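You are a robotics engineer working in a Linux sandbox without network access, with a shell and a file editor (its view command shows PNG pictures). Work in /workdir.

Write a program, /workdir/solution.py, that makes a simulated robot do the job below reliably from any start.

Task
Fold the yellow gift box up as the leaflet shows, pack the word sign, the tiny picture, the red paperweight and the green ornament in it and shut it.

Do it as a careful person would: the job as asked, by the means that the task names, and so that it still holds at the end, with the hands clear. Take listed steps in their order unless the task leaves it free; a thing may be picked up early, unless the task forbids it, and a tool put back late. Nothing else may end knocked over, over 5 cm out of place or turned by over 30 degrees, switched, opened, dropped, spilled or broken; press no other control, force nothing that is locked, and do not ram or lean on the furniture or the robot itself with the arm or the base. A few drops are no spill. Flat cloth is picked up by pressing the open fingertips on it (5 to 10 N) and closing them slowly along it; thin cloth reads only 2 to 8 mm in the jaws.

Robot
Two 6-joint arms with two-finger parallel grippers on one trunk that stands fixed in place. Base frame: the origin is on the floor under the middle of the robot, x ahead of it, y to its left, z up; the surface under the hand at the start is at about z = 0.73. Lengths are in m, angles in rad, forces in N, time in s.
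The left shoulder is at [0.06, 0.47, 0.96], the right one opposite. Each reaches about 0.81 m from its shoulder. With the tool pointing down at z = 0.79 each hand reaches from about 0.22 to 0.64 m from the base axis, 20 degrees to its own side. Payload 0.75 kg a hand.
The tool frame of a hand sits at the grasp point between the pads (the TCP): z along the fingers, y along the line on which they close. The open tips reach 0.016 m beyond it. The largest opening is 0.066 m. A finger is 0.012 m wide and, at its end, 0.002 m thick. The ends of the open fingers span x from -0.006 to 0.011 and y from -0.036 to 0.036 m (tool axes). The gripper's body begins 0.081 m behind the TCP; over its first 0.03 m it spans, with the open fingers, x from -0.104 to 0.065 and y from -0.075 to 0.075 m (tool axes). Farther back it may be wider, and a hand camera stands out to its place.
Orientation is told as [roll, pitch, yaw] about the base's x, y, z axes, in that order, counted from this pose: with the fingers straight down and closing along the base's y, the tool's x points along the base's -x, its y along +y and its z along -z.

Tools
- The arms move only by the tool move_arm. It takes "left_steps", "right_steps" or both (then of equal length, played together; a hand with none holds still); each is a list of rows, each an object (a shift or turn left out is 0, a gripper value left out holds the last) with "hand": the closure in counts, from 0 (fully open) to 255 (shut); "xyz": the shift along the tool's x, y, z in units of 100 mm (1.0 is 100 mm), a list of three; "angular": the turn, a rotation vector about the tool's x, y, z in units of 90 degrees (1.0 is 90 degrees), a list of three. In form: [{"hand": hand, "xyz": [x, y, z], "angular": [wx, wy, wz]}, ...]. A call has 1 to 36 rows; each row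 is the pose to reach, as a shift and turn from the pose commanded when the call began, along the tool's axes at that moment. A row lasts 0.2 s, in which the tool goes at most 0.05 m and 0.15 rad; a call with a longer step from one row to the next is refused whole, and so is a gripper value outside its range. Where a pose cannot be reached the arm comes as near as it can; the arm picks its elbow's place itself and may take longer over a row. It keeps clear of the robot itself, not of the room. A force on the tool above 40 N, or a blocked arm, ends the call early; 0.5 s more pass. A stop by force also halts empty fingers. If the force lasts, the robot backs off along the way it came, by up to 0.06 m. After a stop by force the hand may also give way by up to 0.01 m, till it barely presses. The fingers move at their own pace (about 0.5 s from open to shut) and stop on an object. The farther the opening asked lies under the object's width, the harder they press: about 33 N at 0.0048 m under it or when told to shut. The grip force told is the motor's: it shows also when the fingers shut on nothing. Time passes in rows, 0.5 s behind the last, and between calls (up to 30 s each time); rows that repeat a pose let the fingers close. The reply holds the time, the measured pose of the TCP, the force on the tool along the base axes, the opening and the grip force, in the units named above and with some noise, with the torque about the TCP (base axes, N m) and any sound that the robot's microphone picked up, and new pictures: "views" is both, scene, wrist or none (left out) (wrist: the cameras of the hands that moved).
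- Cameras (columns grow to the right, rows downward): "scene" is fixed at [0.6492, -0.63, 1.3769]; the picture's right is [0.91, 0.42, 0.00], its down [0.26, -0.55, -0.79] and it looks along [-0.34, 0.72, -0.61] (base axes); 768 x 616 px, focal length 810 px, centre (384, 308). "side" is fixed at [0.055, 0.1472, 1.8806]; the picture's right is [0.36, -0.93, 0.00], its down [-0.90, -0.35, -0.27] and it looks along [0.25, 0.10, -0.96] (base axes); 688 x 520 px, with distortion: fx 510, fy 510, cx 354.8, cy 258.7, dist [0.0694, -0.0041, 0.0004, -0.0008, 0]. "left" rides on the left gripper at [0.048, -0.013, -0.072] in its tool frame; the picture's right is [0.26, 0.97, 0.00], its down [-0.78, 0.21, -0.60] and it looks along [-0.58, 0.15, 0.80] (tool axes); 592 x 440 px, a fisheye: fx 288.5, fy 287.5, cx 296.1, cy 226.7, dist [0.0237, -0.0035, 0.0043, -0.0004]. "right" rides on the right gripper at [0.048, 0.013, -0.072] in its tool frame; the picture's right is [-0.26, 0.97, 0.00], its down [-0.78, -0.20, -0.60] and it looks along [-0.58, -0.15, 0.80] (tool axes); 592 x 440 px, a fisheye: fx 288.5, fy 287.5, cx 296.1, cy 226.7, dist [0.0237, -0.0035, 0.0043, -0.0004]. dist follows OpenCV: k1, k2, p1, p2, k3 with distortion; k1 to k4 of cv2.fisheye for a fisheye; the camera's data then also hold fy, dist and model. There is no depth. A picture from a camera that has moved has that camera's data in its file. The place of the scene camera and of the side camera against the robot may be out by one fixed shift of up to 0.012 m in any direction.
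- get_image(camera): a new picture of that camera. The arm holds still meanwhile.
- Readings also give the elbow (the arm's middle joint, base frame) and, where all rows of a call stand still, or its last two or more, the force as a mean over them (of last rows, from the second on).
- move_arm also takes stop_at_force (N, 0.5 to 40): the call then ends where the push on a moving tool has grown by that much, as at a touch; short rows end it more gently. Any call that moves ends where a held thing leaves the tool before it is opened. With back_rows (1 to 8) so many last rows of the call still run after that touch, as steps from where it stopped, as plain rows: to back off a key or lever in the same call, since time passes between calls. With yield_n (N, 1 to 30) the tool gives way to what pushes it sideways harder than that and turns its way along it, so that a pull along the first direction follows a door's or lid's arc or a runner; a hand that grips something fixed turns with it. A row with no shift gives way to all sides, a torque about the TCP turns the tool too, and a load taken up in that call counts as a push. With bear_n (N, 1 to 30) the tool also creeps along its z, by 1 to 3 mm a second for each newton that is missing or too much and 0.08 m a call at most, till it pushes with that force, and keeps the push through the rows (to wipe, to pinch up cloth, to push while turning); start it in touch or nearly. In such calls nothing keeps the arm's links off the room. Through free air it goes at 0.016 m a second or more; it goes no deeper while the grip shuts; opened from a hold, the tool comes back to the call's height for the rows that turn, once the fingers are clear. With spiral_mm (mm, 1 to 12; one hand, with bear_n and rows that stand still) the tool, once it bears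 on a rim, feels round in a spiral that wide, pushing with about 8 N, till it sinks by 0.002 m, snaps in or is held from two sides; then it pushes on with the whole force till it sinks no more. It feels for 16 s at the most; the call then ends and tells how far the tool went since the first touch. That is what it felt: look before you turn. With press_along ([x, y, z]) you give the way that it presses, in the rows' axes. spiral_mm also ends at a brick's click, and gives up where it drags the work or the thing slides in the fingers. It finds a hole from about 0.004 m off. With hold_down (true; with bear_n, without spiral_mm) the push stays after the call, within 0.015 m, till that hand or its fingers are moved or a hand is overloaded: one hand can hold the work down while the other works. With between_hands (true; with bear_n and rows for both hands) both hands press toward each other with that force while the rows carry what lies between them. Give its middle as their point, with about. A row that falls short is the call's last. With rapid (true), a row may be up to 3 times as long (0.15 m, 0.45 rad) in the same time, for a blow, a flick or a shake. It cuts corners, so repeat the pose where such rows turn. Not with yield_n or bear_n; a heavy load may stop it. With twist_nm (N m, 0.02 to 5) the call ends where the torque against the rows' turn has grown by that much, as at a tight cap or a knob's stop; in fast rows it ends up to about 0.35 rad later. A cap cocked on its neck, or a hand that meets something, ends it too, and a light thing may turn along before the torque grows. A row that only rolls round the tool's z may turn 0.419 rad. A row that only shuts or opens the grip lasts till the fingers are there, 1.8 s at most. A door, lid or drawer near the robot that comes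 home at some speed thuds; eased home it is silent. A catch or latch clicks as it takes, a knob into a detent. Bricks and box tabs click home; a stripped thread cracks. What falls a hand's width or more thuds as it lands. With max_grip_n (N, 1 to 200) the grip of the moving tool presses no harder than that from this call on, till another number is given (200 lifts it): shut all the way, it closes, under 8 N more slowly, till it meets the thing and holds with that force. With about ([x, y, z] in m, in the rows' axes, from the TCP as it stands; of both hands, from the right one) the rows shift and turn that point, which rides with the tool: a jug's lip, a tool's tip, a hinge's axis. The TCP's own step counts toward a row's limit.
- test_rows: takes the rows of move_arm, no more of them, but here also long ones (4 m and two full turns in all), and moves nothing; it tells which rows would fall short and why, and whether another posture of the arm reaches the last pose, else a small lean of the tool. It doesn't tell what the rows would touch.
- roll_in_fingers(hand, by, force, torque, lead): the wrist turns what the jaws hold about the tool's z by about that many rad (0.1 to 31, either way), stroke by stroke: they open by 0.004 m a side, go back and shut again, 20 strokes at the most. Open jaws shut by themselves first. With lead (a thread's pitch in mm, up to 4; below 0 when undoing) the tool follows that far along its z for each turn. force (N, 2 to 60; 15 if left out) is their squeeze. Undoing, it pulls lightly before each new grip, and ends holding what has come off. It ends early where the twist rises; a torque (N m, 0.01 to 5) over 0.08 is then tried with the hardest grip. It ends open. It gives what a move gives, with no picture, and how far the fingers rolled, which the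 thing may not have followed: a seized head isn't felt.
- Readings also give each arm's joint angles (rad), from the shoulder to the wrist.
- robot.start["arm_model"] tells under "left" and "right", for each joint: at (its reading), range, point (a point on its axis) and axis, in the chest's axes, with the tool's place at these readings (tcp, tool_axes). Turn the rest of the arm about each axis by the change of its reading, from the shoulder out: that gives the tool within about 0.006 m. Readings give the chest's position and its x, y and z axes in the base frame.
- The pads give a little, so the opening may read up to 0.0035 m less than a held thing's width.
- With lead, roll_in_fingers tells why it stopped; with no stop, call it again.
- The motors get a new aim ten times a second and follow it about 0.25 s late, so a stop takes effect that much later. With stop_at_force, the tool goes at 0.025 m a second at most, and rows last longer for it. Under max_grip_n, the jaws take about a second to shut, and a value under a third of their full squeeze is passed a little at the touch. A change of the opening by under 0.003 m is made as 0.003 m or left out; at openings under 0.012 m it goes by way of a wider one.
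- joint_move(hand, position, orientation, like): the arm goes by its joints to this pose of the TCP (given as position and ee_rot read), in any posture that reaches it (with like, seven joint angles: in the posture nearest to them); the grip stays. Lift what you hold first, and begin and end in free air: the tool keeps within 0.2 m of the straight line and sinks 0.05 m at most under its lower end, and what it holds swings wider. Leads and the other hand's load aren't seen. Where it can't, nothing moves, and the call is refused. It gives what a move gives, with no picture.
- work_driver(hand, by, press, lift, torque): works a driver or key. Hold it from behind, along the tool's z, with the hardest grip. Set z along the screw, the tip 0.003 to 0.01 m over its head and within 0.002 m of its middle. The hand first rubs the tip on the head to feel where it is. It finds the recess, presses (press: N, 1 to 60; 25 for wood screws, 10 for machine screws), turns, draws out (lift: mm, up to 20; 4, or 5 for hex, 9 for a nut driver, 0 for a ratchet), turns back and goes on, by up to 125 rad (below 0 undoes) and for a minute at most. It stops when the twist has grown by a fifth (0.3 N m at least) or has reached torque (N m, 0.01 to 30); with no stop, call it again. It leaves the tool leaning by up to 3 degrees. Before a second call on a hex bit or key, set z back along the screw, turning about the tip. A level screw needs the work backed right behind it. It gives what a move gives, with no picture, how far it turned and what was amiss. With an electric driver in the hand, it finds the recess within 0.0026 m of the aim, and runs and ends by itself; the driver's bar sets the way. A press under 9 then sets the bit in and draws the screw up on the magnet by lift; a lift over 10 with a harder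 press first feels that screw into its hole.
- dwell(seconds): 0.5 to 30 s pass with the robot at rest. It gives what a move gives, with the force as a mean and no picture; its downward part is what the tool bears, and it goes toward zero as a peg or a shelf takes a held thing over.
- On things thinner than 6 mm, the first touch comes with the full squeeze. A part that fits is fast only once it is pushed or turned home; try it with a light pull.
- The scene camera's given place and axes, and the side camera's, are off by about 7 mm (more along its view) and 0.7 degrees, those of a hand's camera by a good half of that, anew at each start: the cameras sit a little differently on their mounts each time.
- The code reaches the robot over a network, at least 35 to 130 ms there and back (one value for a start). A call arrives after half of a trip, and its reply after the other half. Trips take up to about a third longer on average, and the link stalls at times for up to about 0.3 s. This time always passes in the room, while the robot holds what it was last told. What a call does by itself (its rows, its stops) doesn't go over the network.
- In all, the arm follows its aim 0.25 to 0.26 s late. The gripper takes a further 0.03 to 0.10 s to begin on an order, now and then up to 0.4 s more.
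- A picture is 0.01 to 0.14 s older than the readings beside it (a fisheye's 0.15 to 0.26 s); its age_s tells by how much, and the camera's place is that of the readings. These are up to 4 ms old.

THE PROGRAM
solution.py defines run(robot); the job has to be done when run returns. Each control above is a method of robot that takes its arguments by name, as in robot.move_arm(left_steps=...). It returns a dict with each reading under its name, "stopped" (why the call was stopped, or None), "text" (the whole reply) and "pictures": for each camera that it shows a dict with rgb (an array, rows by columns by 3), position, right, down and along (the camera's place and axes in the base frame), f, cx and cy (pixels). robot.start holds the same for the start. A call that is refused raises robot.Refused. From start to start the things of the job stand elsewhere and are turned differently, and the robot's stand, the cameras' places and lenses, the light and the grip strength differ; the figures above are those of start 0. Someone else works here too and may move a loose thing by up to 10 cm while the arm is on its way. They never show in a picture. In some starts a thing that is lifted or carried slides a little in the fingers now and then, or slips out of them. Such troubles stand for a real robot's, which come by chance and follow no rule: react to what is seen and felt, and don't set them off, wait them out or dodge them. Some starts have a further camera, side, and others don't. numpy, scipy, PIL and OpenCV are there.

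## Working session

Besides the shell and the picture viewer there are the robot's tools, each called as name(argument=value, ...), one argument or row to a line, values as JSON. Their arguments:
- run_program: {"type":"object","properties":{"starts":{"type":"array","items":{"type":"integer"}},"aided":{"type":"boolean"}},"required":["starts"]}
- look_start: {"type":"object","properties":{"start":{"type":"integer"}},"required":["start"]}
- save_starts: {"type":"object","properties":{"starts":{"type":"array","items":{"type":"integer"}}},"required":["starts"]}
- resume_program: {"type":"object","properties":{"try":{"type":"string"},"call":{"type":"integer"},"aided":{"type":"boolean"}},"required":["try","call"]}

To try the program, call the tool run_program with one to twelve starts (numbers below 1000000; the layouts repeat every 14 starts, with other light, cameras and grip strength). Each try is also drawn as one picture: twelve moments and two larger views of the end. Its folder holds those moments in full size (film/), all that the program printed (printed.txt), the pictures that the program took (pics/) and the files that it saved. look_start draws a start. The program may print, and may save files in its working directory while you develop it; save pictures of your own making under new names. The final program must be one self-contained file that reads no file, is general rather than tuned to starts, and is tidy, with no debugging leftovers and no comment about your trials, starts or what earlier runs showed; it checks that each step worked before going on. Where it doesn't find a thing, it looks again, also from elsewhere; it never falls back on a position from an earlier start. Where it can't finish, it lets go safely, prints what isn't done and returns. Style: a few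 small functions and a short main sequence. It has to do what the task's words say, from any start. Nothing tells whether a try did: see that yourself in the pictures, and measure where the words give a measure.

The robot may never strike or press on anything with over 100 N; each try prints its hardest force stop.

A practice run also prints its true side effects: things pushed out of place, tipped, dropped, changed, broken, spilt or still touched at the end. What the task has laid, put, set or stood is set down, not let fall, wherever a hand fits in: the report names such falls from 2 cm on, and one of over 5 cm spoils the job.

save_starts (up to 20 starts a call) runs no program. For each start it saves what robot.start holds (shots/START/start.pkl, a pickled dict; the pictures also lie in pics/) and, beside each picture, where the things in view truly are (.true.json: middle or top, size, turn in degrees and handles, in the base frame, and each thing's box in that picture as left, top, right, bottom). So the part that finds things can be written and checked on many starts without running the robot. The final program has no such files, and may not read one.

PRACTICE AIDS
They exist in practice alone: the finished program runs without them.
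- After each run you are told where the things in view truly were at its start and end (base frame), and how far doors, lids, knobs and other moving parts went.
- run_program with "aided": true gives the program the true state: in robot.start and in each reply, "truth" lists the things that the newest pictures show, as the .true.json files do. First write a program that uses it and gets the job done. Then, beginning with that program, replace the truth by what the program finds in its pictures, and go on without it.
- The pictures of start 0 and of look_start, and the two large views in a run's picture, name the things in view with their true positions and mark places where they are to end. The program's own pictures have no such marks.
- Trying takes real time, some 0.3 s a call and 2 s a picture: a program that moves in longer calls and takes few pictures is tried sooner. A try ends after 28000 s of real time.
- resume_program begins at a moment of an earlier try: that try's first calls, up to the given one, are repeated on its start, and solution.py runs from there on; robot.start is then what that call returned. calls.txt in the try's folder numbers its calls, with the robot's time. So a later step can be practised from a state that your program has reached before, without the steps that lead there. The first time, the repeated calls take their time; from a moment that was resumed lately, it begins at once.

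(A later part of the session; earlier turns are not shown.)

```bash
cd /workdir && cat src/p8.py
```

```text
# ---------------------------------------------------------------- folding the lid

def front_pinches(job, box, moves=(np.eye(4),)):
    return lambda arm: pinches(job, box, arm, [('front', x, -92) for x in (30, 0, 55)], [90], moves)


def secure(job, planner, station):
    """Holds the box by its front wall at a station and looks again. Gives the other arm and what was chosen for it."""
    found = settle(job, planner, STATIONS[station])
    job.pinch(found.hold)
    job.weigh_down(12)
    job.observe({name: job.box.angles[name] for name in ('back', 'lid')})
    return found.arm, found.choice


def raise_stroke(box, R):
    arc = [(-125, 135, 3.5), (-98, 135, 3.5)] + [(-98 + a / 12, 135 - a / 10, a) for a in range(9, 109, 9)]
    return [box.tool((x, 70.6 + r * cos(a), r * sin(a)), R, toe(R)) for x, r, a in arc]


def plan_raise(job, box):
    options = []
    for swing, tilt, spin in product((-30, -50, -70), (45, 35), (0, 180)):
        R = lean(turn(Z, swing) @ X, tilt) @ turn(Z, spin)
        poses = raise_stroke(box, R)
        options.append((abs(swing + 30) / 10 + (45 - tilt) / 3 + spin / 90, R, [backed(poses[0], 75)] + poses[::3] + poses[-1:], 0))
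    return plan(job, options, front_pinches(job, box, [np.eye(4), box.tipped(-72, 17)]))


def raise_lid(job, name, tried):
    """Tips the box to get a finger under the lid, and swings the lid and the back wall up."""
    _, arm, R, hold = settle(job, lambda box: plan_raise(job, box), STATIONS['lid'])
    poses = raise_stroke(job.box, R)
    job.pinch(hold)
    job.go(hold.arm, job.box.tipped(-72, 17) @ hold.pose, step=5, free=False)
    job.descend(arm, poses[0], 0, slanting=True)
    job.go(arm, *poses[:2], step=5, free=False)
    job.go(hold.arm, hold.pose, step=5, free=False)
    job.weigh_down(12)
    job.go(arm, *poses[2:], free=False)
    job.wait(10)
    job.go(arm, *poses[-2:-7:-1], rest=0)
    job.go(arm, backed(poses[-6], 80))
    job.let_go()


def flap_stroke(box, name, cant, flip, lower):
    """The poses that turn a pinched flap of the lid over, while the lid is lowered by some degrees."""
    s = side_of(name)
    spot, into = ((103 * s, 210), (-s * sin(cant), -cos(cant), 0)) if s else ((0, 257), (sin(cant), -cos(cant), 0))
    return [astride(box.bent({name: a, 'back': box.angles['back'] - lower * min(a, 60) / 60}), name, spot, into, flip)
            for a in np.linspace(box.angles[name], 145 if s else 104, 16)]


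def plan_flap(job, box, name):
    options, cants = [], (0, 20, -20, 35) if name == 'tuck' else (30, 25, 35, 20, 45)
    for choice in product(cants, (1, -1), (0, -15, 15, 30)):
        poses = flap_stroke(box, name, *choice)
        options.append((abs(choice[0] - cants[0]) / 5 + abs(choice[2]) / 5, choice, [backed(poses[0], 60)] + poses[::3], 20))
    return plan(job, options, front_pinches(job, box))


def turn_flap(job, name, tried):
    arm, choice = secure(job, lambda box: plan_flap(job, box, name), 'lid')
    poses = flap_stroke(job.box, name, *choice)
    job.clamp(arm, poses[0], OPEN)
    job.go(arm, *poses[1:], free=False)
    job.wait(10)
    job.go(arm, *poses[-2:8:-1], free=False)
    job.let_go()


def mash_stroke(box, name, R, last=157):
    """The poses and forces that press the lid down by a standing wing's edge and then fold that wing far over."""
    flap, first, poses, forces = Flap(name, 190), box.angles[name], [], []
    steps = [(1, first, 25, 0), (1, first, 8, 0)] + [(share, first, 0, 1) for share in np.linspace(1, 0, 5)] + [(0, first, 0, 4)]
    steps += [(0, a, 0, np.interp(a, (100, 125, 160), (8, 3, 0))) for a in np.linspace(first, last, 13)]
    for share, a, lift, press in steps:
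        slope = max(148 - a, 0)
        radius = flap.length - 9 * cos(slope)
        tip = flap.under(a, radius) - flap.out(a + 90) * 9 * sin(slope) + Z * lift
        poses.append(box.tool(apply(folded({crease: share * box.angles[crease] for crease in ('back', 'lid')})['lid'], tip), R, toe(R)))
        forces.append(box.way(flap.out(a + 90) * min(150, 5 * (a - first)) / radius - flap.out(a) * press))
    return poses, forces


def plan_mash(job, box, name):
    options = []
    for tilt, swing, spin in product((38, 30), (0, 30, -30), (0, 90, -90, 180)):
        R = lean(turn(Z, swing) @ PANELS[name].way, tilt) @ turn(Z, spin)
        options.append((abs(tilt - 38) / 4 + abs(swing) / 8, R, mash_stroke(box, name, R)[0][::4], 0))
    return plan(job, options, front_pinches(job, box))


def mash_wing(job, name, tried):
    """Sharpens a wing's crease against the table, so that the wing clears the side wall."""
    arm, R = secure(job, lambda box: plan_mash(job, box, name), 'lid')
    poses, forces = mash_stroke(job.box, name, R, min(157 + 4 * tried, 168))
    job.descend(arm, poses[0], 0)
    job.bear(arm, poses, forces, toe(R))
    job.wait(10)
    job.go(arm, *poses[-3:7:-2], moved(poses[8], Z * 90), step=10)
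    job.let_go()


# ---------------------------------------------------------------- packing

def gripping(place, spin, pitch, roll, opening):
    """The tool's pose for a gift that stands at a place."""
    height = place.floor + 8 + max(0, opening / 2 * abs(sin(roll)) - 2)
    aside = turn(Z, spin) @ Y * -10 * sin(roll)
    return place.tool(aside + Z * height, turn(Z, spin) @ turn(X, roll) @ turn(Y, pitch) @ DOWN, TIP - Z * 5)


def clearance(T, opening, points):
    """How far (mm) the points stay outside the fingers; below zero if they are in the way."""
    x, y, z = (apply(inv(T), points) * 1000 - TIP).T
    up = np.clip(-z / 64, 0, 1)
    return np.max([np.abs(x) - 6 - 21 * up, np.abs(y) - opening / 2 - 2 - 26 * up, opening / 2 - np.abs(y), z], 0).min()


def plan_pack(job, name):
    """The arm, if any, its poses for taking a gift and for setting it down, and the gift's place in the box."""
    gift, box, best = GIFTS[name], job.box, (0, None, None, None, None)
    slot = Place(*box.point((*gift.slot, 0))[:2], box.yaw, CARD)
    things = cloud(box.standing(), *job.table.tall, *[place.solid(GIFTS[other]) for other, place in job.gifts.items() if other != name])

    def grips(arm, place, pitch, rolls, opening):
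        for spin, roll in product(range(0, 360, 180 if gift.length > gift.width else np.clip(gift.symmetry, 30, 90)), rolls):
            T = gripping(place, spin, pitch, roll, opening)
            hulls, room = arm.sweep([T, moved(T, Z * 60)], opening)
            if room > 0:
                room = min(room, 20, 3 * distance(things, hulls), 12 + 1.5 * clearance(T, opening, things.data)) - abs(roll) / 3
            yield room, T

    rolls = [roll for roll in (0, 8, -8, 14, -14, 19, -19) if gift.width * sin(abs(roll)) < gift.parts[0][1][:, 2].max() - 3]
    for arm, pitch in product(job.arms, (0, 10, -10, 20, -20, 30, -30)):
        take, put = (max(options, key=lambda option: option[0]) for options in (
            grips(arm, job.gifts[name], pitch, rolls, min(gift.width + 22, OPEN)),
            grips(arm, slot, pitch, (0, 6, -6, 12, -12), gift.width + 7)))
        worth = min(take[0], put[0]) + (take[0] + put[0]) / 10 - abs(pitch) / 8 - 12 * (arm is job.left)
        if worth > best[0]:
            best = worth, arm, take[1], put[1], slot
    return best[1:]


def draw_nearer(job, name):
    """Drags a gift a little way towards the right shoulder, with a fingertip on its nearer end."""
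    gift, place, arm = GIFTS[name], job.gifts[name], job.right
    ends = [place.point((s * (gift.length - gift.width) / 2, 0, place.floor + gift.height)) for s in (1, -1)]
    end = min(ends, key=lambda end: norm(end - arm.shoulder))
    outward = unit((end - arm.shoulder) * (1, 1, 0))
    R = lean(outward, 45)
    T = pose(end + (outward * 4 - R @ toe(R)) / 1000, R)
    job.press(Hold(0, arm, T, toe(R), None), 6)
    job.bear(arm, [moved(T, -outward * mm) for mm in range(0, 48, 4)], [-Z * 6 - outward * 2] * 12, toe(R))
    job.let_go()
    job.gifts[name] = Place(*(place.point((0, 0, 0)) - outward * 0.025)[:2])


def find_gift(job, name, near):
    """Looks for a gift around a place; if it is not there, more widely and from elsewhere."""
    gift, arm = GIFTS[name], job.right
    job.park(job.left)
    for reach, way in zip((40, 130, 130, 220, 220), ((0.15, 20, 0, 0), (0.22, 15, 0, 0), (0.18, 25, 35, 0), (0.3, 10, -25, 0), (0.3, 20, 25, 0))):
        place = spot_gift(job.look(arm, near.point((0, 0, 20)), *way), gift, near, reach)
        if reach > 40 and place.score > 0.25:
            place = spot_gift(job.look(arm, place.point((0, 0, 20)), 0.15, *way[1:]), gift, place, 40)
        if place.score > (0.26 if place.floor == CARD else 0.32):
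            job.gifts[name] = place
            return
    raise Trouble('the %s is not to be seen' % name)


def is_packed(job, name):
    """Whether a gift stands in the box, clear of where the lid's flaps come."""
    points = job.box.local(job.gifts[name].solid(GIFTS[name]))
    return (np.abs(points[:, :2] - (0, 3)) < (71, 59)).all()


def convey(job, arm, name, poses):
    """Carries a gift through the poses, and higher than that if it hangs by its narrow top."""
    for T in poses:
        if job.slipped or arm.opening < 8:
            raise Trouble('it is not in the hand')
        job.go(arm, moved(T, Z * 12 * (arm.opening < GIFTS[name].width - 4)), step=20, rest=int(T is poses[-1]), free=False)
        job.gifts[name] = Place(*T[:2, 3])


def box_stays(job):
    """Whether the hands' cameras show the box where it was."""
    views = [job.snap(arm) for arm in job.arms]
    box = track(job.box, views, ['back', 'lid'])
    return certainty(box, views) > 0.42 and max(np.divide(gap(box.T, job.box.T), (0.011, 0.08))) < 1


def bring_to_pack(job):
    settle(job, lambda box: Plan(20, None, None, None), STATIONS['pack'])


def move_gift(job, name, tried):
    """Takes a gift, after a last look from just above it, and sets it down in the box; or back, if the box is not where it was."""
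    gift, place = GIFTS[name], job.gifts[name]
    arm, take, put, slot = plan_pack(job, name)
    if not arm:
        return draw_nearer(job, name)
    job.park(job.other(arm))
    job.fly(arm, moved(take, Z * 65), gift.width + 22, rest=2)
    seen = spot_gift(job.snap(arm), gift, place, 20)
    if seen.score < 0.25 or gap(seen.T, place.T)[0] > 0.008:
        raise Trouble('it is not where it was')
    high = [moved(T, Z * (50 - foot.floor)) for T, foot in ((take, place), (put, slot))]
    route = [arm.chain(q)[0] for q in np.linspace(*map(arm.joints, high), 9)]
    route = [moved(T, Z * 1000 * (height - T[2, 3])) for T, height in zip(route, np.linspace(*high, 9)[:, 2, 3])]
    job.go(arm, moved(take, Z * 20), moved(take, Z * 5), step=10)
    job.go(arm, take, step=3)
    job.go(arm, moved(take, -Z * (1 + min(tried, 2) + 18 * abs(take[2, 1]))), grip=0, rest=3, free=False)
    job.slipped = False
    try:
        convey(job, arm, name, route)
        if not box_stays(job):
            convey(job, arm, name, route[::-1])
            put, slot = take, place
        job.go(arm, moved(put, Z * 20))
        job.go(arm, moved(put, Z * 0.5), step=5)
        job.gifts[name] = slot
    finally:
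        job.go(arm, moved(arm.pose, -Z), grip=gift.width + 9, rest=2, free=False)
        job.rise(arm, 80)
    job.park(arm)


def pack(job):
    bring_to_pack(job)
    for name in GIFTS:
        find_gift(job, name, Place(*job.table.board.mean(0)[:2]))
    for name in list(GIFTS) * 2:
        for tried in range(9):
            find_gift(job, name, job.gifts[name])
            if is_packed(job, name):
                break
            if tried == 8:
                raise Trouble('the %s is not in the box' % name)
            attempt(job, move_gift, name, tried, {crease: job.box.angles[crease] for crease in ('back', 'lid')})
            bring_to_pack(job)
    job.around = job.table.tall
    job.let_go()


# ---------------------------------------------------------------- shutting

# The stages of tucking in: the lid's angle ajar, the opening, the tilt, the press, and the share of the push that is kept.
TUCK = ([(19, opening, 0, 1, 1) for opening in (60, 54, 49, 45, 41, 41)] + [(ajar, 41, 19 - ajar, 2, 1) for ajar in (15.5, 12, 9, 9)]
        + [(9, 46, 9, 3, 0.6), (9, 53, 7, 3, 0.3), (9, 60, 2, 3, 0), (8, OPEN, -6, 3, 0)])


def swing_strokes(box, R):
    """The poses that get a fingertip behind the lid's left edge, swing the lid up and over, and bring it half down."""
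    def on_lid(slope, x, off):
        back = min(slope - box.angles['lid'], 88)
        return apply(folded({'back': back, 'lid': slope - back})['lid'], (x, np.interp(box.angles['lid'], (15, 45), (215, 177)), -off))

    first = box.angles['back'] + box.angles['lid']
    over = [on_lid(a, np.interp(a, (20, 60, 88, 108), (-78, -68, -68, -43)), np.interp(a, (20, 88, 95), (14, 8, 0)))
            for a in np.linspace(first + 8, max(123, first + 8), 14)]
    under = [on_lid(first, x, 25) * (1, 1, first > 20) for x in np.linspace(-110, over[0][0] - 3, 5)]
    return [[box.tool(tip, R, toe(R)) for tip in part] for part in (under, over, np.linspace(over[-1], (-43, 15, 76), 8))]


def plan_swing(job, box):
    options = []
    for swing, tilt, spin in product((-20, -40, 0), (45, 35), (0, 180)):
        R = lean(turn(Z, swing) @ X, tilt) @ turn(Z, spin)
        options.append((abs(swing + 20) / 10 + (45 - tilt) / 3 + spin / 90, R, sum(swing_strokes(box, R), [])[::-2], 0))
    found = plan(job, options, lambda arm: [hold for hold in pinches(job, box, arm, [('front', 52, -97)], [90])
                                            if -0.7 < box.way(X) @ hold.pose[:3, 2] < -0.5])
    return found._replace(worth=min(found.worth, plan_tuck(job, box).worth))


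def swing_lid(job):
    """Swings the lid over. The hand at the front wall leaves before the lid reaches it; the other one stays on the lid."""
    arm, R = secure(job, lambda box: plan_swing(job, box), 'pack')
    box, (_, holder, grip, _, _), (under, over, down) = job.box, job.hold, swing_strokes(job.box, R)
    if box.angles['back'] + box.angles['lid'] > 20:
        job.descend(arm, under[0], 0)
        job.go(arm, under[-1], step=8)
    else:
        job.skim(arm, under, [0 * Z] * len(under), 0, toe(R))
    job.go(arm, *over, step=12, free=False)
    job.wait(10)
    job.go(holder, grip, step=3, free=False)
    job.go(holder, grip, grip=20, rest=3, free=False)
    job.go(holder, backed(grip, 20), moved(backed(grip, 40), box.way((70, -20, 30))))
    job.go(arm, *down, step=8, free=False)
    job.box, job.hold = box.bent({'back': 89, 'lid': 62}), None


def straddle(box, x, cant, ajar, opening, tilt):
    """The tool's pose with one fingertip on the lid, which is some degrees ajar, and the other one before its tuck."""
    R = lean(Y, tilt, X) @ turn(Y, cant)
    return box.tool((x, 70.6 - 86 * cos(ajar), 43.5 + 86 * sin(ajar)), R, fingertip(R, Y, opening))


def plan_tuck(job, box):
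    def props(arm):
        for tilt, swing, spin in product((35, 45), (0, 30, 50), (0, 180)):
            R = lean(turn(Z, swing) @ -Y, tilt) @ turn(Z, spin)
            T = box.tool((30, 81, 28), R, toe(R))
            hulls, room = arm.sweep([T, moved(T, box.way(Y * 15 + Z * 75))], 0)
            if room > 3 and arm is job.left:
                yield Hold(min(room, 25) - swing / 10 - (tilt - 35) / 5, arm, T, toe(R), hulls[0])

    return plan(job, [(abs(x - 35) / 15 + abs(cant - 15) / 5, (x, cant), [straddle(box, x, cant, *stage[:3]) for stage in TUCK[::-2]], OPEN)
                      for x, cant in product((35, 20), (0, 10, 20))], props)


def tuck_in(job):
    """One finger lowers the lid and the other one bends the tuck back past the front wall, while the back wall is propped.

    The tuck is bent no farther than it must be, as it is its spring that keeps the lid shut.
    """
    _, arm, choice, (_, other, prop, tip, _) = plan_tuck(job, job.box)
    job.fly(arm, moved(straddle(job.box, *choice, 19, OPEN, 0), Z * 75), OPEN, rest=2)
    views = [job.snap(arm)]
    before, box = job.box, track(job.box, views, ['lid'])
    if certainty(box, views) < 0.5:
        raise Trouble('the box is not where it was')
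    job.box, prop, top = box, box.T @ inv(before.T) @ prop, straddle(box, *choice, 19, OPEN, 0)
    job.go(arm, moved(top, Z * 30))
    job.go(arm, top, step=5, free=False)
    job.rise(other)
    behind = moved(prop, box.way(Y * 15))
    job.descend(other, behind, 0)
    job.go(other, behind, prop, step=5, free=False)
    push, stay = Strut(arm, TIP, box.way(Y)), Strut(other, tip, box.way(-Y))
    for ajar, arm.grip, tilt, press, share in TUCK:
        push.force, stay.force = push.force * share, stay.force * share
        job.play({arm: push.orders(straddle(box, *choice, ajar, arm.grip, tilt), -Z * press), other: stay.orders(prop)})
        push.learn()
        stay.learn()
    poses = [straddle(box, *choice, ajar, OPEN, -6) for ajar in (6, 4, 2, 1, 0, 0, 0)]
    job.bear(arm, poses, [-Z * f for f in (4, 5, 6, 8, 10, 12, 12)], fingertip(top[:3, :3], box.way(Y), OPEN))
    job.wait(25)
    job.go(other, behind, step=8, free=False)
    job.rise(other)
    job.park(other)
    job.rise(arm)


def lid_ajar(box):
    return 180 - box.angles['back'] - box.angles['lid']


def shut_lid(job, name, tried):
    """Shuts the lid, or only presses it home if its tuck is already in."""
    if lid_ajar(job.box) < 12:
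        R = lean(Y, 15)
        job.press(Hold(0, job.right, job.box.tool((10, -42, 42), R, toe(R)), toe(R), None), 14)
        job.wait(25)
    else:
        swing_lid(job)
        tuck_in(job)
    job.let_go()
    job.wait(20)
```

```bash
cd /workdir && cat tr.sh && . ./tr.sh && tr 094_start34 868 912 | cut -c1-230
```

```text
tr () 
{ 
    awk -v a=$2 -v b=$3 '$1+0>=a && $1+0<=b' runs/$1/trace.txt | sed -E 's/ +/ /g; s/\[ /[/g; s/ \]/]/g; s/\. / /g; s/\.\]/]/g'
}
868 r r28 [224.2 -268.5 235.2] [269.2 -316.6 235.1] F [1 7 -2] o 65.9 g 0.1 miss [-3.4 -0.8 1.2]
869 r r24 [29.6 -68.7 97.4] [93.5 -52.6 97.8] F [2 -7 2] o 65.9 g 0.1 miss [5.4 -0.3 -6.1]
871 r r12 [285 -82.8 106] [348.7 -99.4 106.1] F [3 8 -5] o 65.9 g 0.1 miss [-0.4 1 2.3]
873 r r15 [299.2 -65.2 79.1] [359.3 -38.1 78.6] F [-3 -17 0] o 65.9 g 0.0 miss [1.2 -0.1 1.8]
875 r r10 [299.4 -67.8 14.2] [359.7 -41.1 13.6] F [-4 -15 3] o 65.9 g 0.1 miss [1.5 -2.7 -3.2]
876 r r3 [300.3 -63.4 14] [360.5 -36.6 14] F [-4 -14 2] o 65.9 g 0.1 miss [2.4 1.5 1.9]
877 r r6 [310.4 -58.9 13.9] [350.6 -41 13.9] F [-0 -2 6] o 44.0 g 24.6 miss [2.4 1.5 2.8]
878 r r4 [308.7 -61 54.1] [348.8 -43 54] F [-0 3 -6] o 44.0 g 24.1 miss [0.7 -0.4 1]
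879 r r6 [275.2 -32.9 51.6] [319.1 -30.9 54.6] F [-2 -16 1] o 44.0 g 23.9 miss [0.8 1.6 0]
880 r r6 [243.9 -9.7 50.5] [285.3 -23.9 54.9] F [-2 -17 1] o 44.0 g 24.3 miss [1.5 0.6 -0.4]
881 r r6 [211.3 11.4 50.2] [244.5 -17.4 53.3] F [0 -17 0] o 44.0 g 24.1 miss [-0.1 0.3 -1.4]
882 r r6 [182.7 27.6 51] [203.1 -11.4 51.5] F [1 -17 1] o 44.0 g 24.6 miss [1.2 -0.3 -2]
883 r r6 [151.7 38.3 51.2] [156.4 -5.3 48.6] F [1 -9 2] o 44.0 g 24.6 miss [0.1 -1.2 -3.4]
884 r r6 [122.3 43.9 48.7] [110.5 1.9 43.2] F [-2 9 -0] o 44.0 g 24.6 miss [1.1 -1.7 -7.6]
885 r r6 [91.4 45.4 51.3] [64.9 10.9 45] F [-1 9 3] o 44.0 g 23.8 miss [2.6 -0.8 -5.5]
886 r r7 [56.9 38.8 51] [19.1 16.7 46.5] F [4 -17 1] o 44.0 g 24.4 miss [2.9 -2.7 -5.1]
889 r r3 [56.1 38.1 50.2] [18.3 16 45.8] F [5 -17 2] o 44.0 g 24.3 miss [2.1 -3.3 -5.8]
890 r r6 [89.2 45.2 55.9] [62.6 10.8 49.5] F [-6 22 -5] o 44.0 g 24.1 miss [0.3 -1 -1]
891 r r6 [122.1 39.3 51.9] [110.2 -2.8 47.1] F [-0 -1 -4] o 44.0 g 23.7 miss [0.9 -6.2 -4]
892 r r6 [151.1 39.9 57.1] [155.8 -3.7 54] F [-0 -2 -0] o 44.0 g 24.1 miss [-0.6 0.2 2.2]
893 r r6 [181.3 24.4 52] [201.7 -14.6 52.9] F [-0 7 -4] o 44.0 g 24.1 miss [-0.2 -3.4 -0.8]
894 r r6 [210.8 6.5 49.6] [244 -22.2 53.2] F [1 11 -5] o 44.0 g 23.9 miss [-0.7 -4.3 -1.8]
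895 r r6 [242.2 -8.9 53.9] [283.6 -23.2 58.3] F [0 9 -2] o 44.0 g 24.1 miss [-0.1 1.2 3]
896 r r6 [273.4 -36.9 52.9] [317.3 -34.7 56.1] F [3 19 -4] o 44.0 g 24.1 miss [-1 -2.1 1.4]
897 r r7 [306.8 -62 52.9] [347 -44.1 52.7] F [3 12 -4] o 44.0 g 24.1 miss [-1.2 -1.4 -0.2]
898 r r5 [308 -61.3 33.5] [348.2 -43.2 33.4] F [-0 2 4] o 44.0 g 23.9 miss [0 -0.7 1.3]
899 r r6 [308.2 -59.7 13.9] [348.3 -41.6 13.7] F [-4 -14 5] o 44.0 g 23.9 miss [0.2 1 1.2]
900 r r5 [303.6 -60.6 13.3] [353.6 -38.1 13.3] F [-1 -5 2] o 54.8 g 0.0 miss [0.3 1.2 0.5]
901 r r1 [303.9 -59.2 13] [353.9 -36.7 13.2] F [1 3 1] o 54.8 g 0.0 miss [0.3 1.3 -0.2]
902 r r8 [302.7 -59.5 94.9] [352.7 -36.9 94.8] F [0 2 -5] o 54.8 g 0.1 miss [-0.8 1 1.6]
903 r r17 [230 -270.2 234] [267.4 -310.3 234.1] F [1 8 0] o 54.8 g 0.0 miss [-2.5 0.6 0]
904 l r18 [-34.1 103 156.2] [-40.5 37.9 155.9] F [-7 0 1] o 65.5 g 0.1 miss [0.4 0.3 -0.5]
906 l r17 [-178.7 172.6 234.8] [-134.1 124.7 235.2] F [6 0 -2] o 65.5 g 0.1 miss [0.4 -0.3 1]
907 r r29 [36.6 -36.4 139.6] [89.6 2.7 139.5] F [1 -8 2] o 65.9 g 0.0 miss [2 -0.6 -5.2]
909 r r28 [226.7 -265.7 236.3] [271.7 -313.8 236.3] F [1 8 -1] o 65.9 g 0.0 miss [-2.1 1 2.3]
910 l r12 [31.8 -67.4 118.6] F [-10 5 0] o 0.0 g 18.0 miss [1.7 -1.4 0.6]
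911 l r7 [28.3 -65 62.5] F [-0 0 3] o 0.0 g 17.7 miss [-1.7 1 -0.5]
912 l r4 [29.5 -65.7 48.3] F [-0 0 2] o 0.0 g 18.2 miss [-0.5 0.3 0.3]
```

```bash
cd /workdir && free -m && nproc && cat t26.py t18.py && ls tries 2>/dev/null | tail -3; ls -d */ | head -30
```

```text
               total        used        free      shared  buff/cache   available
Mem:            3984         359        3551          13         311        3625
Swap:              0           0           0
2
import pickle,cv2,numpy as np,sys
P=pickle.load(open('runs/%s/pics.pkl'%sys.argv[1],'rb')); ns=eval(sys.argv[2])
ims=[]
for p in P:
    if p['n'] in ns:
        im=cv2.imdecode(p['picture']['rgb'],1)[...,::-1].copy(); im=cv2.resize(im,(592,440)); cv2.putText(im,'%d %s'%(p['n'],p['cam']),(5,20),0,.7,(0,0,255),2); ims.append(im)
        t=p['truth']; b=t.get('yellow gift box',{}); print(p['n'],p['cam'],b.get('centre'),b.get('yaw'),b.get('tilt'),{k:round(v['now']) for k,v in t.items() if 'now' in v and k in('front wall','wall top','inner wall','back wall','lid','lid flap','left lid wing','right lid wing')})
while len(ims)%2: ims.append(ims[0]*0)
cv2.imwrite('pics/m.png',np.vstack([np.hstack(ims[i:i+2]) for i in range(0,len(ims),2)]))
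from dev2 import *
def restore(run,n):
    L=[l for l in pickle.load(open('runs/%s/log.pkl'%run,'rb')) if l['n']<=n]; g=Job(Stub(1)); g.__dict__.update(pickle.loads(L[-1]['state'])); g.table,g.around=[l for l in L if l.get('table')][-1]['table']; return g,L[-1]
if __name__=='__main__':
    job,l=restore('079_start2',9999); print(l['tag'],job.box.x,job.box.y,job.box.yaw,{k:(round(p.x,3),round(p.y,3),round(p.yaw)) for k,p in job.gifts.items()})
    name='tiny picture'; gift,box=GIFTS[name],job.box; slot = Place(*box.point((*gift.slot, 0))[:2], box.yaw, CARD)
    things = cloud(box.standing(), *job.table.tall, *[place.solid(GIFTS[other]) for other, place in job.gifts.items() if other != name])
    for what,place,op in (('take',job.gifts[name],66),('put',slot,59)):
      for spin in (0,90,180,270):
        o=''
        for pitch in (-40,-30,-20,-10,0,10,20,30,40):
            best=(-99,0,0)
            for roll in (0,8,-8,16,-16,23,-23,30,-30):
                T=gripping(place,spin,pitch,roll,op); h,room=job.right.sweep([T,moved(T,Z*60)],op)
                if room>0:
                    w=min(room,20,3*distance(things,h))-abs(roll)/3
                    if w>best[0]: best=(w,roll,room)
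            o+=' %9s'%('%.0f/%d/%.0f'%best if best[0]>-99 else '-')
        print(what,'%3d'%spin,o)
__pycache__/
old/
pics/
runs/
shots/
src/
start0/
```

```bash
cd /workdir && . ./tr.sh && tr 094_start35 803 848 | cut -c1-200; python3 lg.py 094 35 | tail -32 | cut -c1-220
```

```text
803 r r28 [218.7 -272.7 234.4] [262.6 -322.2 234.2] F [2 7 0] o 66.1 g 0.1 miss [0.3 -0.7 0.3]
804 r r14 [181.3 11.4 101.5] [247.3 6.8 101.7] F [-1 -11 2] o 66.1 g 0.1 miss [-0.2 -0.7 -2.1]
806 r r13 [218.7 -270.1 235.7] [262.4 -319.7 235.1] F [2 8 -1] o 66.1 g 0.0 miss [-0.6 1.3 1.4]
807 l r36 [130.8 115.9 172.6] [85.1 116.3 158.2] F [-11 0 0] o 47.9 g 0.0 miss [-108.5 64.1 89.1]
808 l r32 [223.7 27.7 77.2] [215.7 74.9 77.3] F [-18 3 1] o 47.9 g 0.2 miss [0.2 -0.5 -0.4]
810 l r10 [222.6 27.6 16.1] [214.7 74.9 16.3] F [-14 2 3] o 47.9 g 0.0 miss [-0.8 -0.6 -1.5]
811 l r3 [223.3 26.3 11.5] [215 73.5 11.3] F [-7 1 3] o 47.9 g 0.0 miss [-0.4 -1.9 -1.2]
812 l r6 [223 38.3 11.8] [219 62.9 11.8] F [-7 -0 4] o 24.9 g 31.7 miss [1.4 -1.2 2.1]
813 l r5 [218.3 40.6 51] [214 65.1 51.2] F [4 1 -5] o 24.9 g 32.1 miss [-3.2 0.9 -2.5]
814 l r7 [194.5 35.8 52.4] [182 57.1 49.1] F [12 -2 -4] o 24.9 g 31.8 miss [-2.7 0.1 -2.1]
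815 l r7 [169.5 30.9 53.8] [150.1 45.9 49.5] F [20 -4 -4] o 24.9 g 32.2 miss [-1.3 -0.4 -0.7]
816 l r7 [140.7 26.1 52.5] [116.9 32.7 49.8] F [14 -2 -5] o 24.9 g 32.1 miss [-1.2 -0.4 -0.9]
817 l r6 [109.1 21.2 52.8] [84.3 18.8 53] F [9 -1 -5] o 24.9 g 32.2 miss [-1.7 0.3 0.7]
818 l r6 [76.9 13.9 51.8] [54.8 3 55.4] F [12 -1 -4] o 24.9 g 31.8 miss [-0.8 -0.2 1.2]
819 l r6 [45.2 6.4 51.6] [29 -11.4 57.8] F [15 -2 0] o 24.9 g 32.0 miss [1.6 0.3 1.6]
820 l r6 [8 -2.5 49] [-0.4 -24.9 56] F [13 -2 -3] o 24.9 g 32.2 miss [-1.5 0.4 -1.5]
821 l r7 [-25.5 -11.8 51.6] [-25.7 -36.1 56.7] F [-7 1 2] o 24.9 g 32.0 miss [-2 0.8 -1.1]
824 l r3 [-22.8 -13 51.9] [-22.8 -37.3 57.2] F [-2 0 -0] o 24.9 g 32.2 miss [0.6 -0.3 -0.6]
825 l r6 [11.4 -3.6 53.9] [3 -26 60.7] F [1 0 -3] o 24.9 g 32.0 miss [1.8 -0.8 3.4]
826 l r6 [42.8 6 49.8] [26.7 -12 56] F [-9 1 -1] o 24.9 g 32.1 miss [-0.7 -0.2 -0.2]
827 l r6 [77.5 14.5 50.2] [55.5 3.4 53.8] F [-10 1 2] o 24.9 g 31.6 miss [-0.2 0.3 -0.4]
828 l r6 [111.7 20.7 52] [86.9 18.2 52] F [-5 0 2] o 24.9 g 31.7 miss [0.8 -0.2 -0.2]
829 l r6 [141 26 53.7] [117.2 32.5 50.9] F [-14 2 2] o 24.9 g 31.6 miss [-0.9 -0.6 0.2]
830 l r6 [171.5 30.7 55.9] [152.2 45.7 51.3] F [-4 -0 2] o 24.9 g 32.2 miss [0.6 -0.6 1.2]
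831 l r6 [196.9 35.3 53.8] [184.5 56.6 50.4] F [-8 1 2] o 24.9 g 32.1 miss [-0.4 -0.4 -0.8]
832 l r8 [221.7 38.6 53.8] [217.5 63.1 53.7] F [-9 1 3] o 24.9 g 31.8 miss [0.1 -0.9 0.1]
833 l r5 [219.7 40 30.6] [215.6 64.6 30.8] F [-8 2 4] o 24.9 g 32.0 miss [-1.7 0.5 -1.9]
834 l r5 [225 39.5 19.4] [220.9 64 19.3] F [2 1 2] o 24.9 g 31.7 miss [3.2 0 6]
835 l r5 [226.1 35.4 17.4] [220.3 69.6 17.3] F [-6 1 3] o 34.7 g 0.0 miss [0.3 0.7 -1]
836 l r1 [226.6 35.2 17.5] [220.8 69.4 17.4] F [-5 2 4] o 34.7 g 0.1 miss [0.4 -0.2 0.1]
837 l r7 [224.8 35.3 95.4] [219 69.5 95.4] F [1 0 -6] o 34.7 g 0.2 miss [-1.2 -0.2 -1.9]
838 l r36 [83.2 135 200.1] [52.5 121.9 190.6] F [14 -0 0] o 34.7 g 0.1 miss [218.2 -27.7 -39.3]
839 l r34 [-164.8 166.7 235.5] [-141.9 140.6 235.8] F [9 1 1] o 34.7 g 0.0 miss [1 -0.9 1.7]
840 l r18 [-33.7 104.4 155.2] [-42.2 39.1 154.9] F [-9 1 0] o 65.8 g 0.1 miss [-0.4 0.5 -1.5]
842 l r17 [-176 179.8 235.1] [-132.6 130.4 235.6] F [8 0 0] o 65.8 g 0.0 miss [0.2 0.5 1.4]
843 r r29 [31.4 -36.9 143.8] [85.5 1.1 144] F [1 -9 2] o 66.1 g 0.1 miss [-0.4 -0 -0.9]
845 r r28 [219.2 -271 234.1] [263.2 -320.3 233.8] F [1 8 -0] o 66.1 g 0.1 miss [-0 0.6 -0]
846 l r16 [65.8 -0.3 95.4] [111.6 -0.5 94.1] F [-7 1 1] o 45.9 g 0.2 miss [-0.2 -0.5 -0.2]
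847 l r7 [63.5 0.1 39.4] [109.4 0 37.9] F [1 -1 4] o 45.9 g 0.2 miss [-0.4 0 -1.3]
848 l r4 [63.6 -0.5 25.2] [109.5 -0.5 23.7] F [2 0 4] o 45.9 g 0.0 miss [0.2 -0.5 -0.6]
--- start 35
survey 0.357 0.199 -55.4 (0.352 0.197 -55.0 tilt 0) 2154
survey@30
prise_side RS@30 w25l [LS 1/1 RS 15/16 c92]
prise_side LS@78 swivel@78 [ c88] w28r [LS 15/14 RS 22/20 c92]
fold_side LS@164 w26l held(LS158) [LS 94/94 LFE -41/-39 LBE -39/-39 c91]
fold_side RS@193 w21r held(RS160) [RS 95/96 RFE -43/-44 RBE -40/-44 c90]
fold_ear RFE@222 carry@222 [ c78] w9ri held(RS129) [RS 96/96 RFE -5/-4 c84]
fold_ear RFE@264 carry@264 [RS 96/88 c73] w16r held(RFE164) [RS 86/85 RFE 98/98 c83]
fold_ear RBE@307 w25l held(RBE153) [RS 88/89 RBE 92/91 c83]
fold_ear LBE@333 w27l held(LBE146) [LS 86/87 LBE 87/87 c88]
fold_ear LFE@361 carry@361 [ c76] w7ri held(LFE156) [LS 87/87 LFE 93/94 c84]
fold_front front@402 carry@402 [ c76] w11r stand_front@422 held(FW91) [FW 54/52 WT 8/13 IW 5/1 c79] latch_front@439 >> call 456 stopped in row 1 (right hand): the held thing left the tool; the commanded pose is now the m
raise_lid back@481 carry@481 [ c74] w12l [BW 48/47 LID 12/13 c75]
turn_flap LW@537 w11l [BW 48/46 LID 10/12 c71] [BW 46/45 LID 9/11 LW 84/84 c77]
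turn_flap RW@573 w8le [BW 45/44 LID 11/11 c71] [BW 42/41 LID 12/13 RW 85/85 c78]
turn_flap tuck@609 w7le [BW 42/42 LID 13/12 c76] [BW 21/20 LID 9/11 TK 61/60 c77]
mash_wing LW@645 carry@645 [ c75] w14l [BW 18/22 LID 16/11 c63] [BW 5/6 LID 4/4 LW 95/96 c82]
mash_wing RW@700 w13l [BW 8/7 LID 4/4 c80] [BW 5/6 LID 5/4 RW 105/103 c83] carry@734 [ c69] wnon find_gift word sign 0.37 f9 err(5 -2) in box (217 49 190) call 761 find_gift tiny picture 0.38 f9 err(8 1) in box (320 53 1
move_gift word sign@773 !!it is not where it was [('move_gift', 1625)] [BW 8/7 LID 3/4 c82] wnon find_gift word sign 0.40 f9 err(6 -2) in box (217 51 190) call 789
move_gift word sign@789 !!it is not where it was [('move_gift', 1625)] [BW 8/7 LID 3/4 c82] wnon find_gift word sign 0.41 f9 err(5 -2) in box (217 51 190) call 805
move_gift word sign@805 [BW 8/11 LID 10/6 c80] carry@845 [ c78] wnon find_gift word sign 0.39 f9 err(5 -2) in box (218 51 192) call 862
move_gift word sign@862 [BW 9/12 LID 9/6 c89] carry@902 [ c76] wnon find_gift word sign 0.35 f9 err(5 -1) in box (216 46 194) call 919
move_gift word sign@919 [BW 12/12 LID 6/6 c85] carry@956 [ c77] wnon find_gift word sign 0.36 f9 err(5 -1) in box (220 43 194) call 973
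move_gift word sign@973 [BW 12/12 LID 6/6 c81] wnon find_gift word sign 0.37 f3 err(7 5) in box (-20 -17 180) call 1003 find_gift tiny picture 0.37 f9 err(9 2) in box (318 61 175) call 1005
move_gift tiny picture@1005 [BW 13/12 LID 5/6 c82] wnon find_gift tiny picture 0.47 f3 err(8 6) in box (-30 31 179) call 1035 find_gift red paperweight 0.70 f9 err(9 1) in box (251 7 111) call 1037
move_gift red paperweight@1037 >> call 1043 stopped in row 5 (right hand): the held thing left the tool; the commanded pose is now the measur !!it is not in the hand [('move_gift', 1634), ('convey', 1599)] [BW 12/12 LID 
move_gift red paperweight@1059 [BW 12/12 LID 5/6 c82] wnon find_gift red paperweight 0.40 f3 err(7 4) in box (51 -12 91) call 1090 find_gift green ornament 0.36 f9 err(9 1) in box (311 -35 48) call 1092
move_gift green ornament@1092 [BW 12/12 LID 7/6 c80] wnon find_gift green ornament 0.38 f3 err(8 5) in box (36 38 44) call 1122 find_gift word sign 0.41 f3 err(8 6) in box (-20 -16 180) call 1124 find_gift tiny picture 0
shut_lid lid@1133 swing_lid@1133 w24l [BW 13/12 LID 5/6 c83] tuck_in@1167 !! hands within 9 mm at call 1167 held(FW89 BW87 LID96 TK82 RW102) held(FW89 BW87 LID96 TK82 RW102) [BW 87/87 LID 95/96 TK 92/82 c67] end FW89 WT8
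end@1213
```

```bash
cd /workdir && python3 t26.py 094_start35 "[809,822,823,879,880,841]" | cut -c1-200; grep -n "yellow gift box" -A0 runs/094_start35/printed.txt | head -3; ls runs/094_start35 | head
```

```text
809 left [0.309, 0.08, 0.731] -41.0 0 {'back wall': 7, 'front wall': 89, 'wall top': 82, 'left lid wing': 96, 'inner wall': 96, 'lid': 4, 'right lid wing': 103, 'lid flap': 60}
822 left [0.208, 0.147, 0.731] -52.0 0 {'back wall': 11, 'front wall': 89, 'wall top': 82, 'left lid wing': 96, 'inner wall': 96, 'lid': 5, 'right lid wing': 103, 'lid flap': 60}
823 right [0.208, 0.147, 0.731] -52.0 0 {'back wall': 11, 'front wall': 89, 'wall top': 82, 'left lid wing': 96, 'inner wall': 96, 'lid': 5, 'right lid wing': 103, 'lid flap': 60}
841 left [0.208, 0.147, 0.731] -52.0 0 {'back wall': 11, 'front wall': 89, 'wall top': 82, 'left lid wing': 96, 'inner wall': 96, 'lid': 6, 'right lid wing': 103, 'lid flap': 60}
879 left [0.206, 0.178, 0.731] -68.0 0 {'back wall': 12, 'front wall': 89, 'wall top': 82, 'left lid wing': 96, 'inner wall': 96, 'lid': 6, 'right lid wing': 103, 'lid flap': 60}
880 right [0.206, 0.178, 0.731] -68.0 0 {'back wall': 12, 'front wall': 89, 'wall top': 82, 'left lid wing': 96, 'inner wall': 96, 'lid': 6, 'right lid wing': 103, 'lid flap': 60}
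calls.txt
film
film.png
log.pkl
log.txt
pics
pics.pkl
printed.txt
solution.py
trace.txt
```

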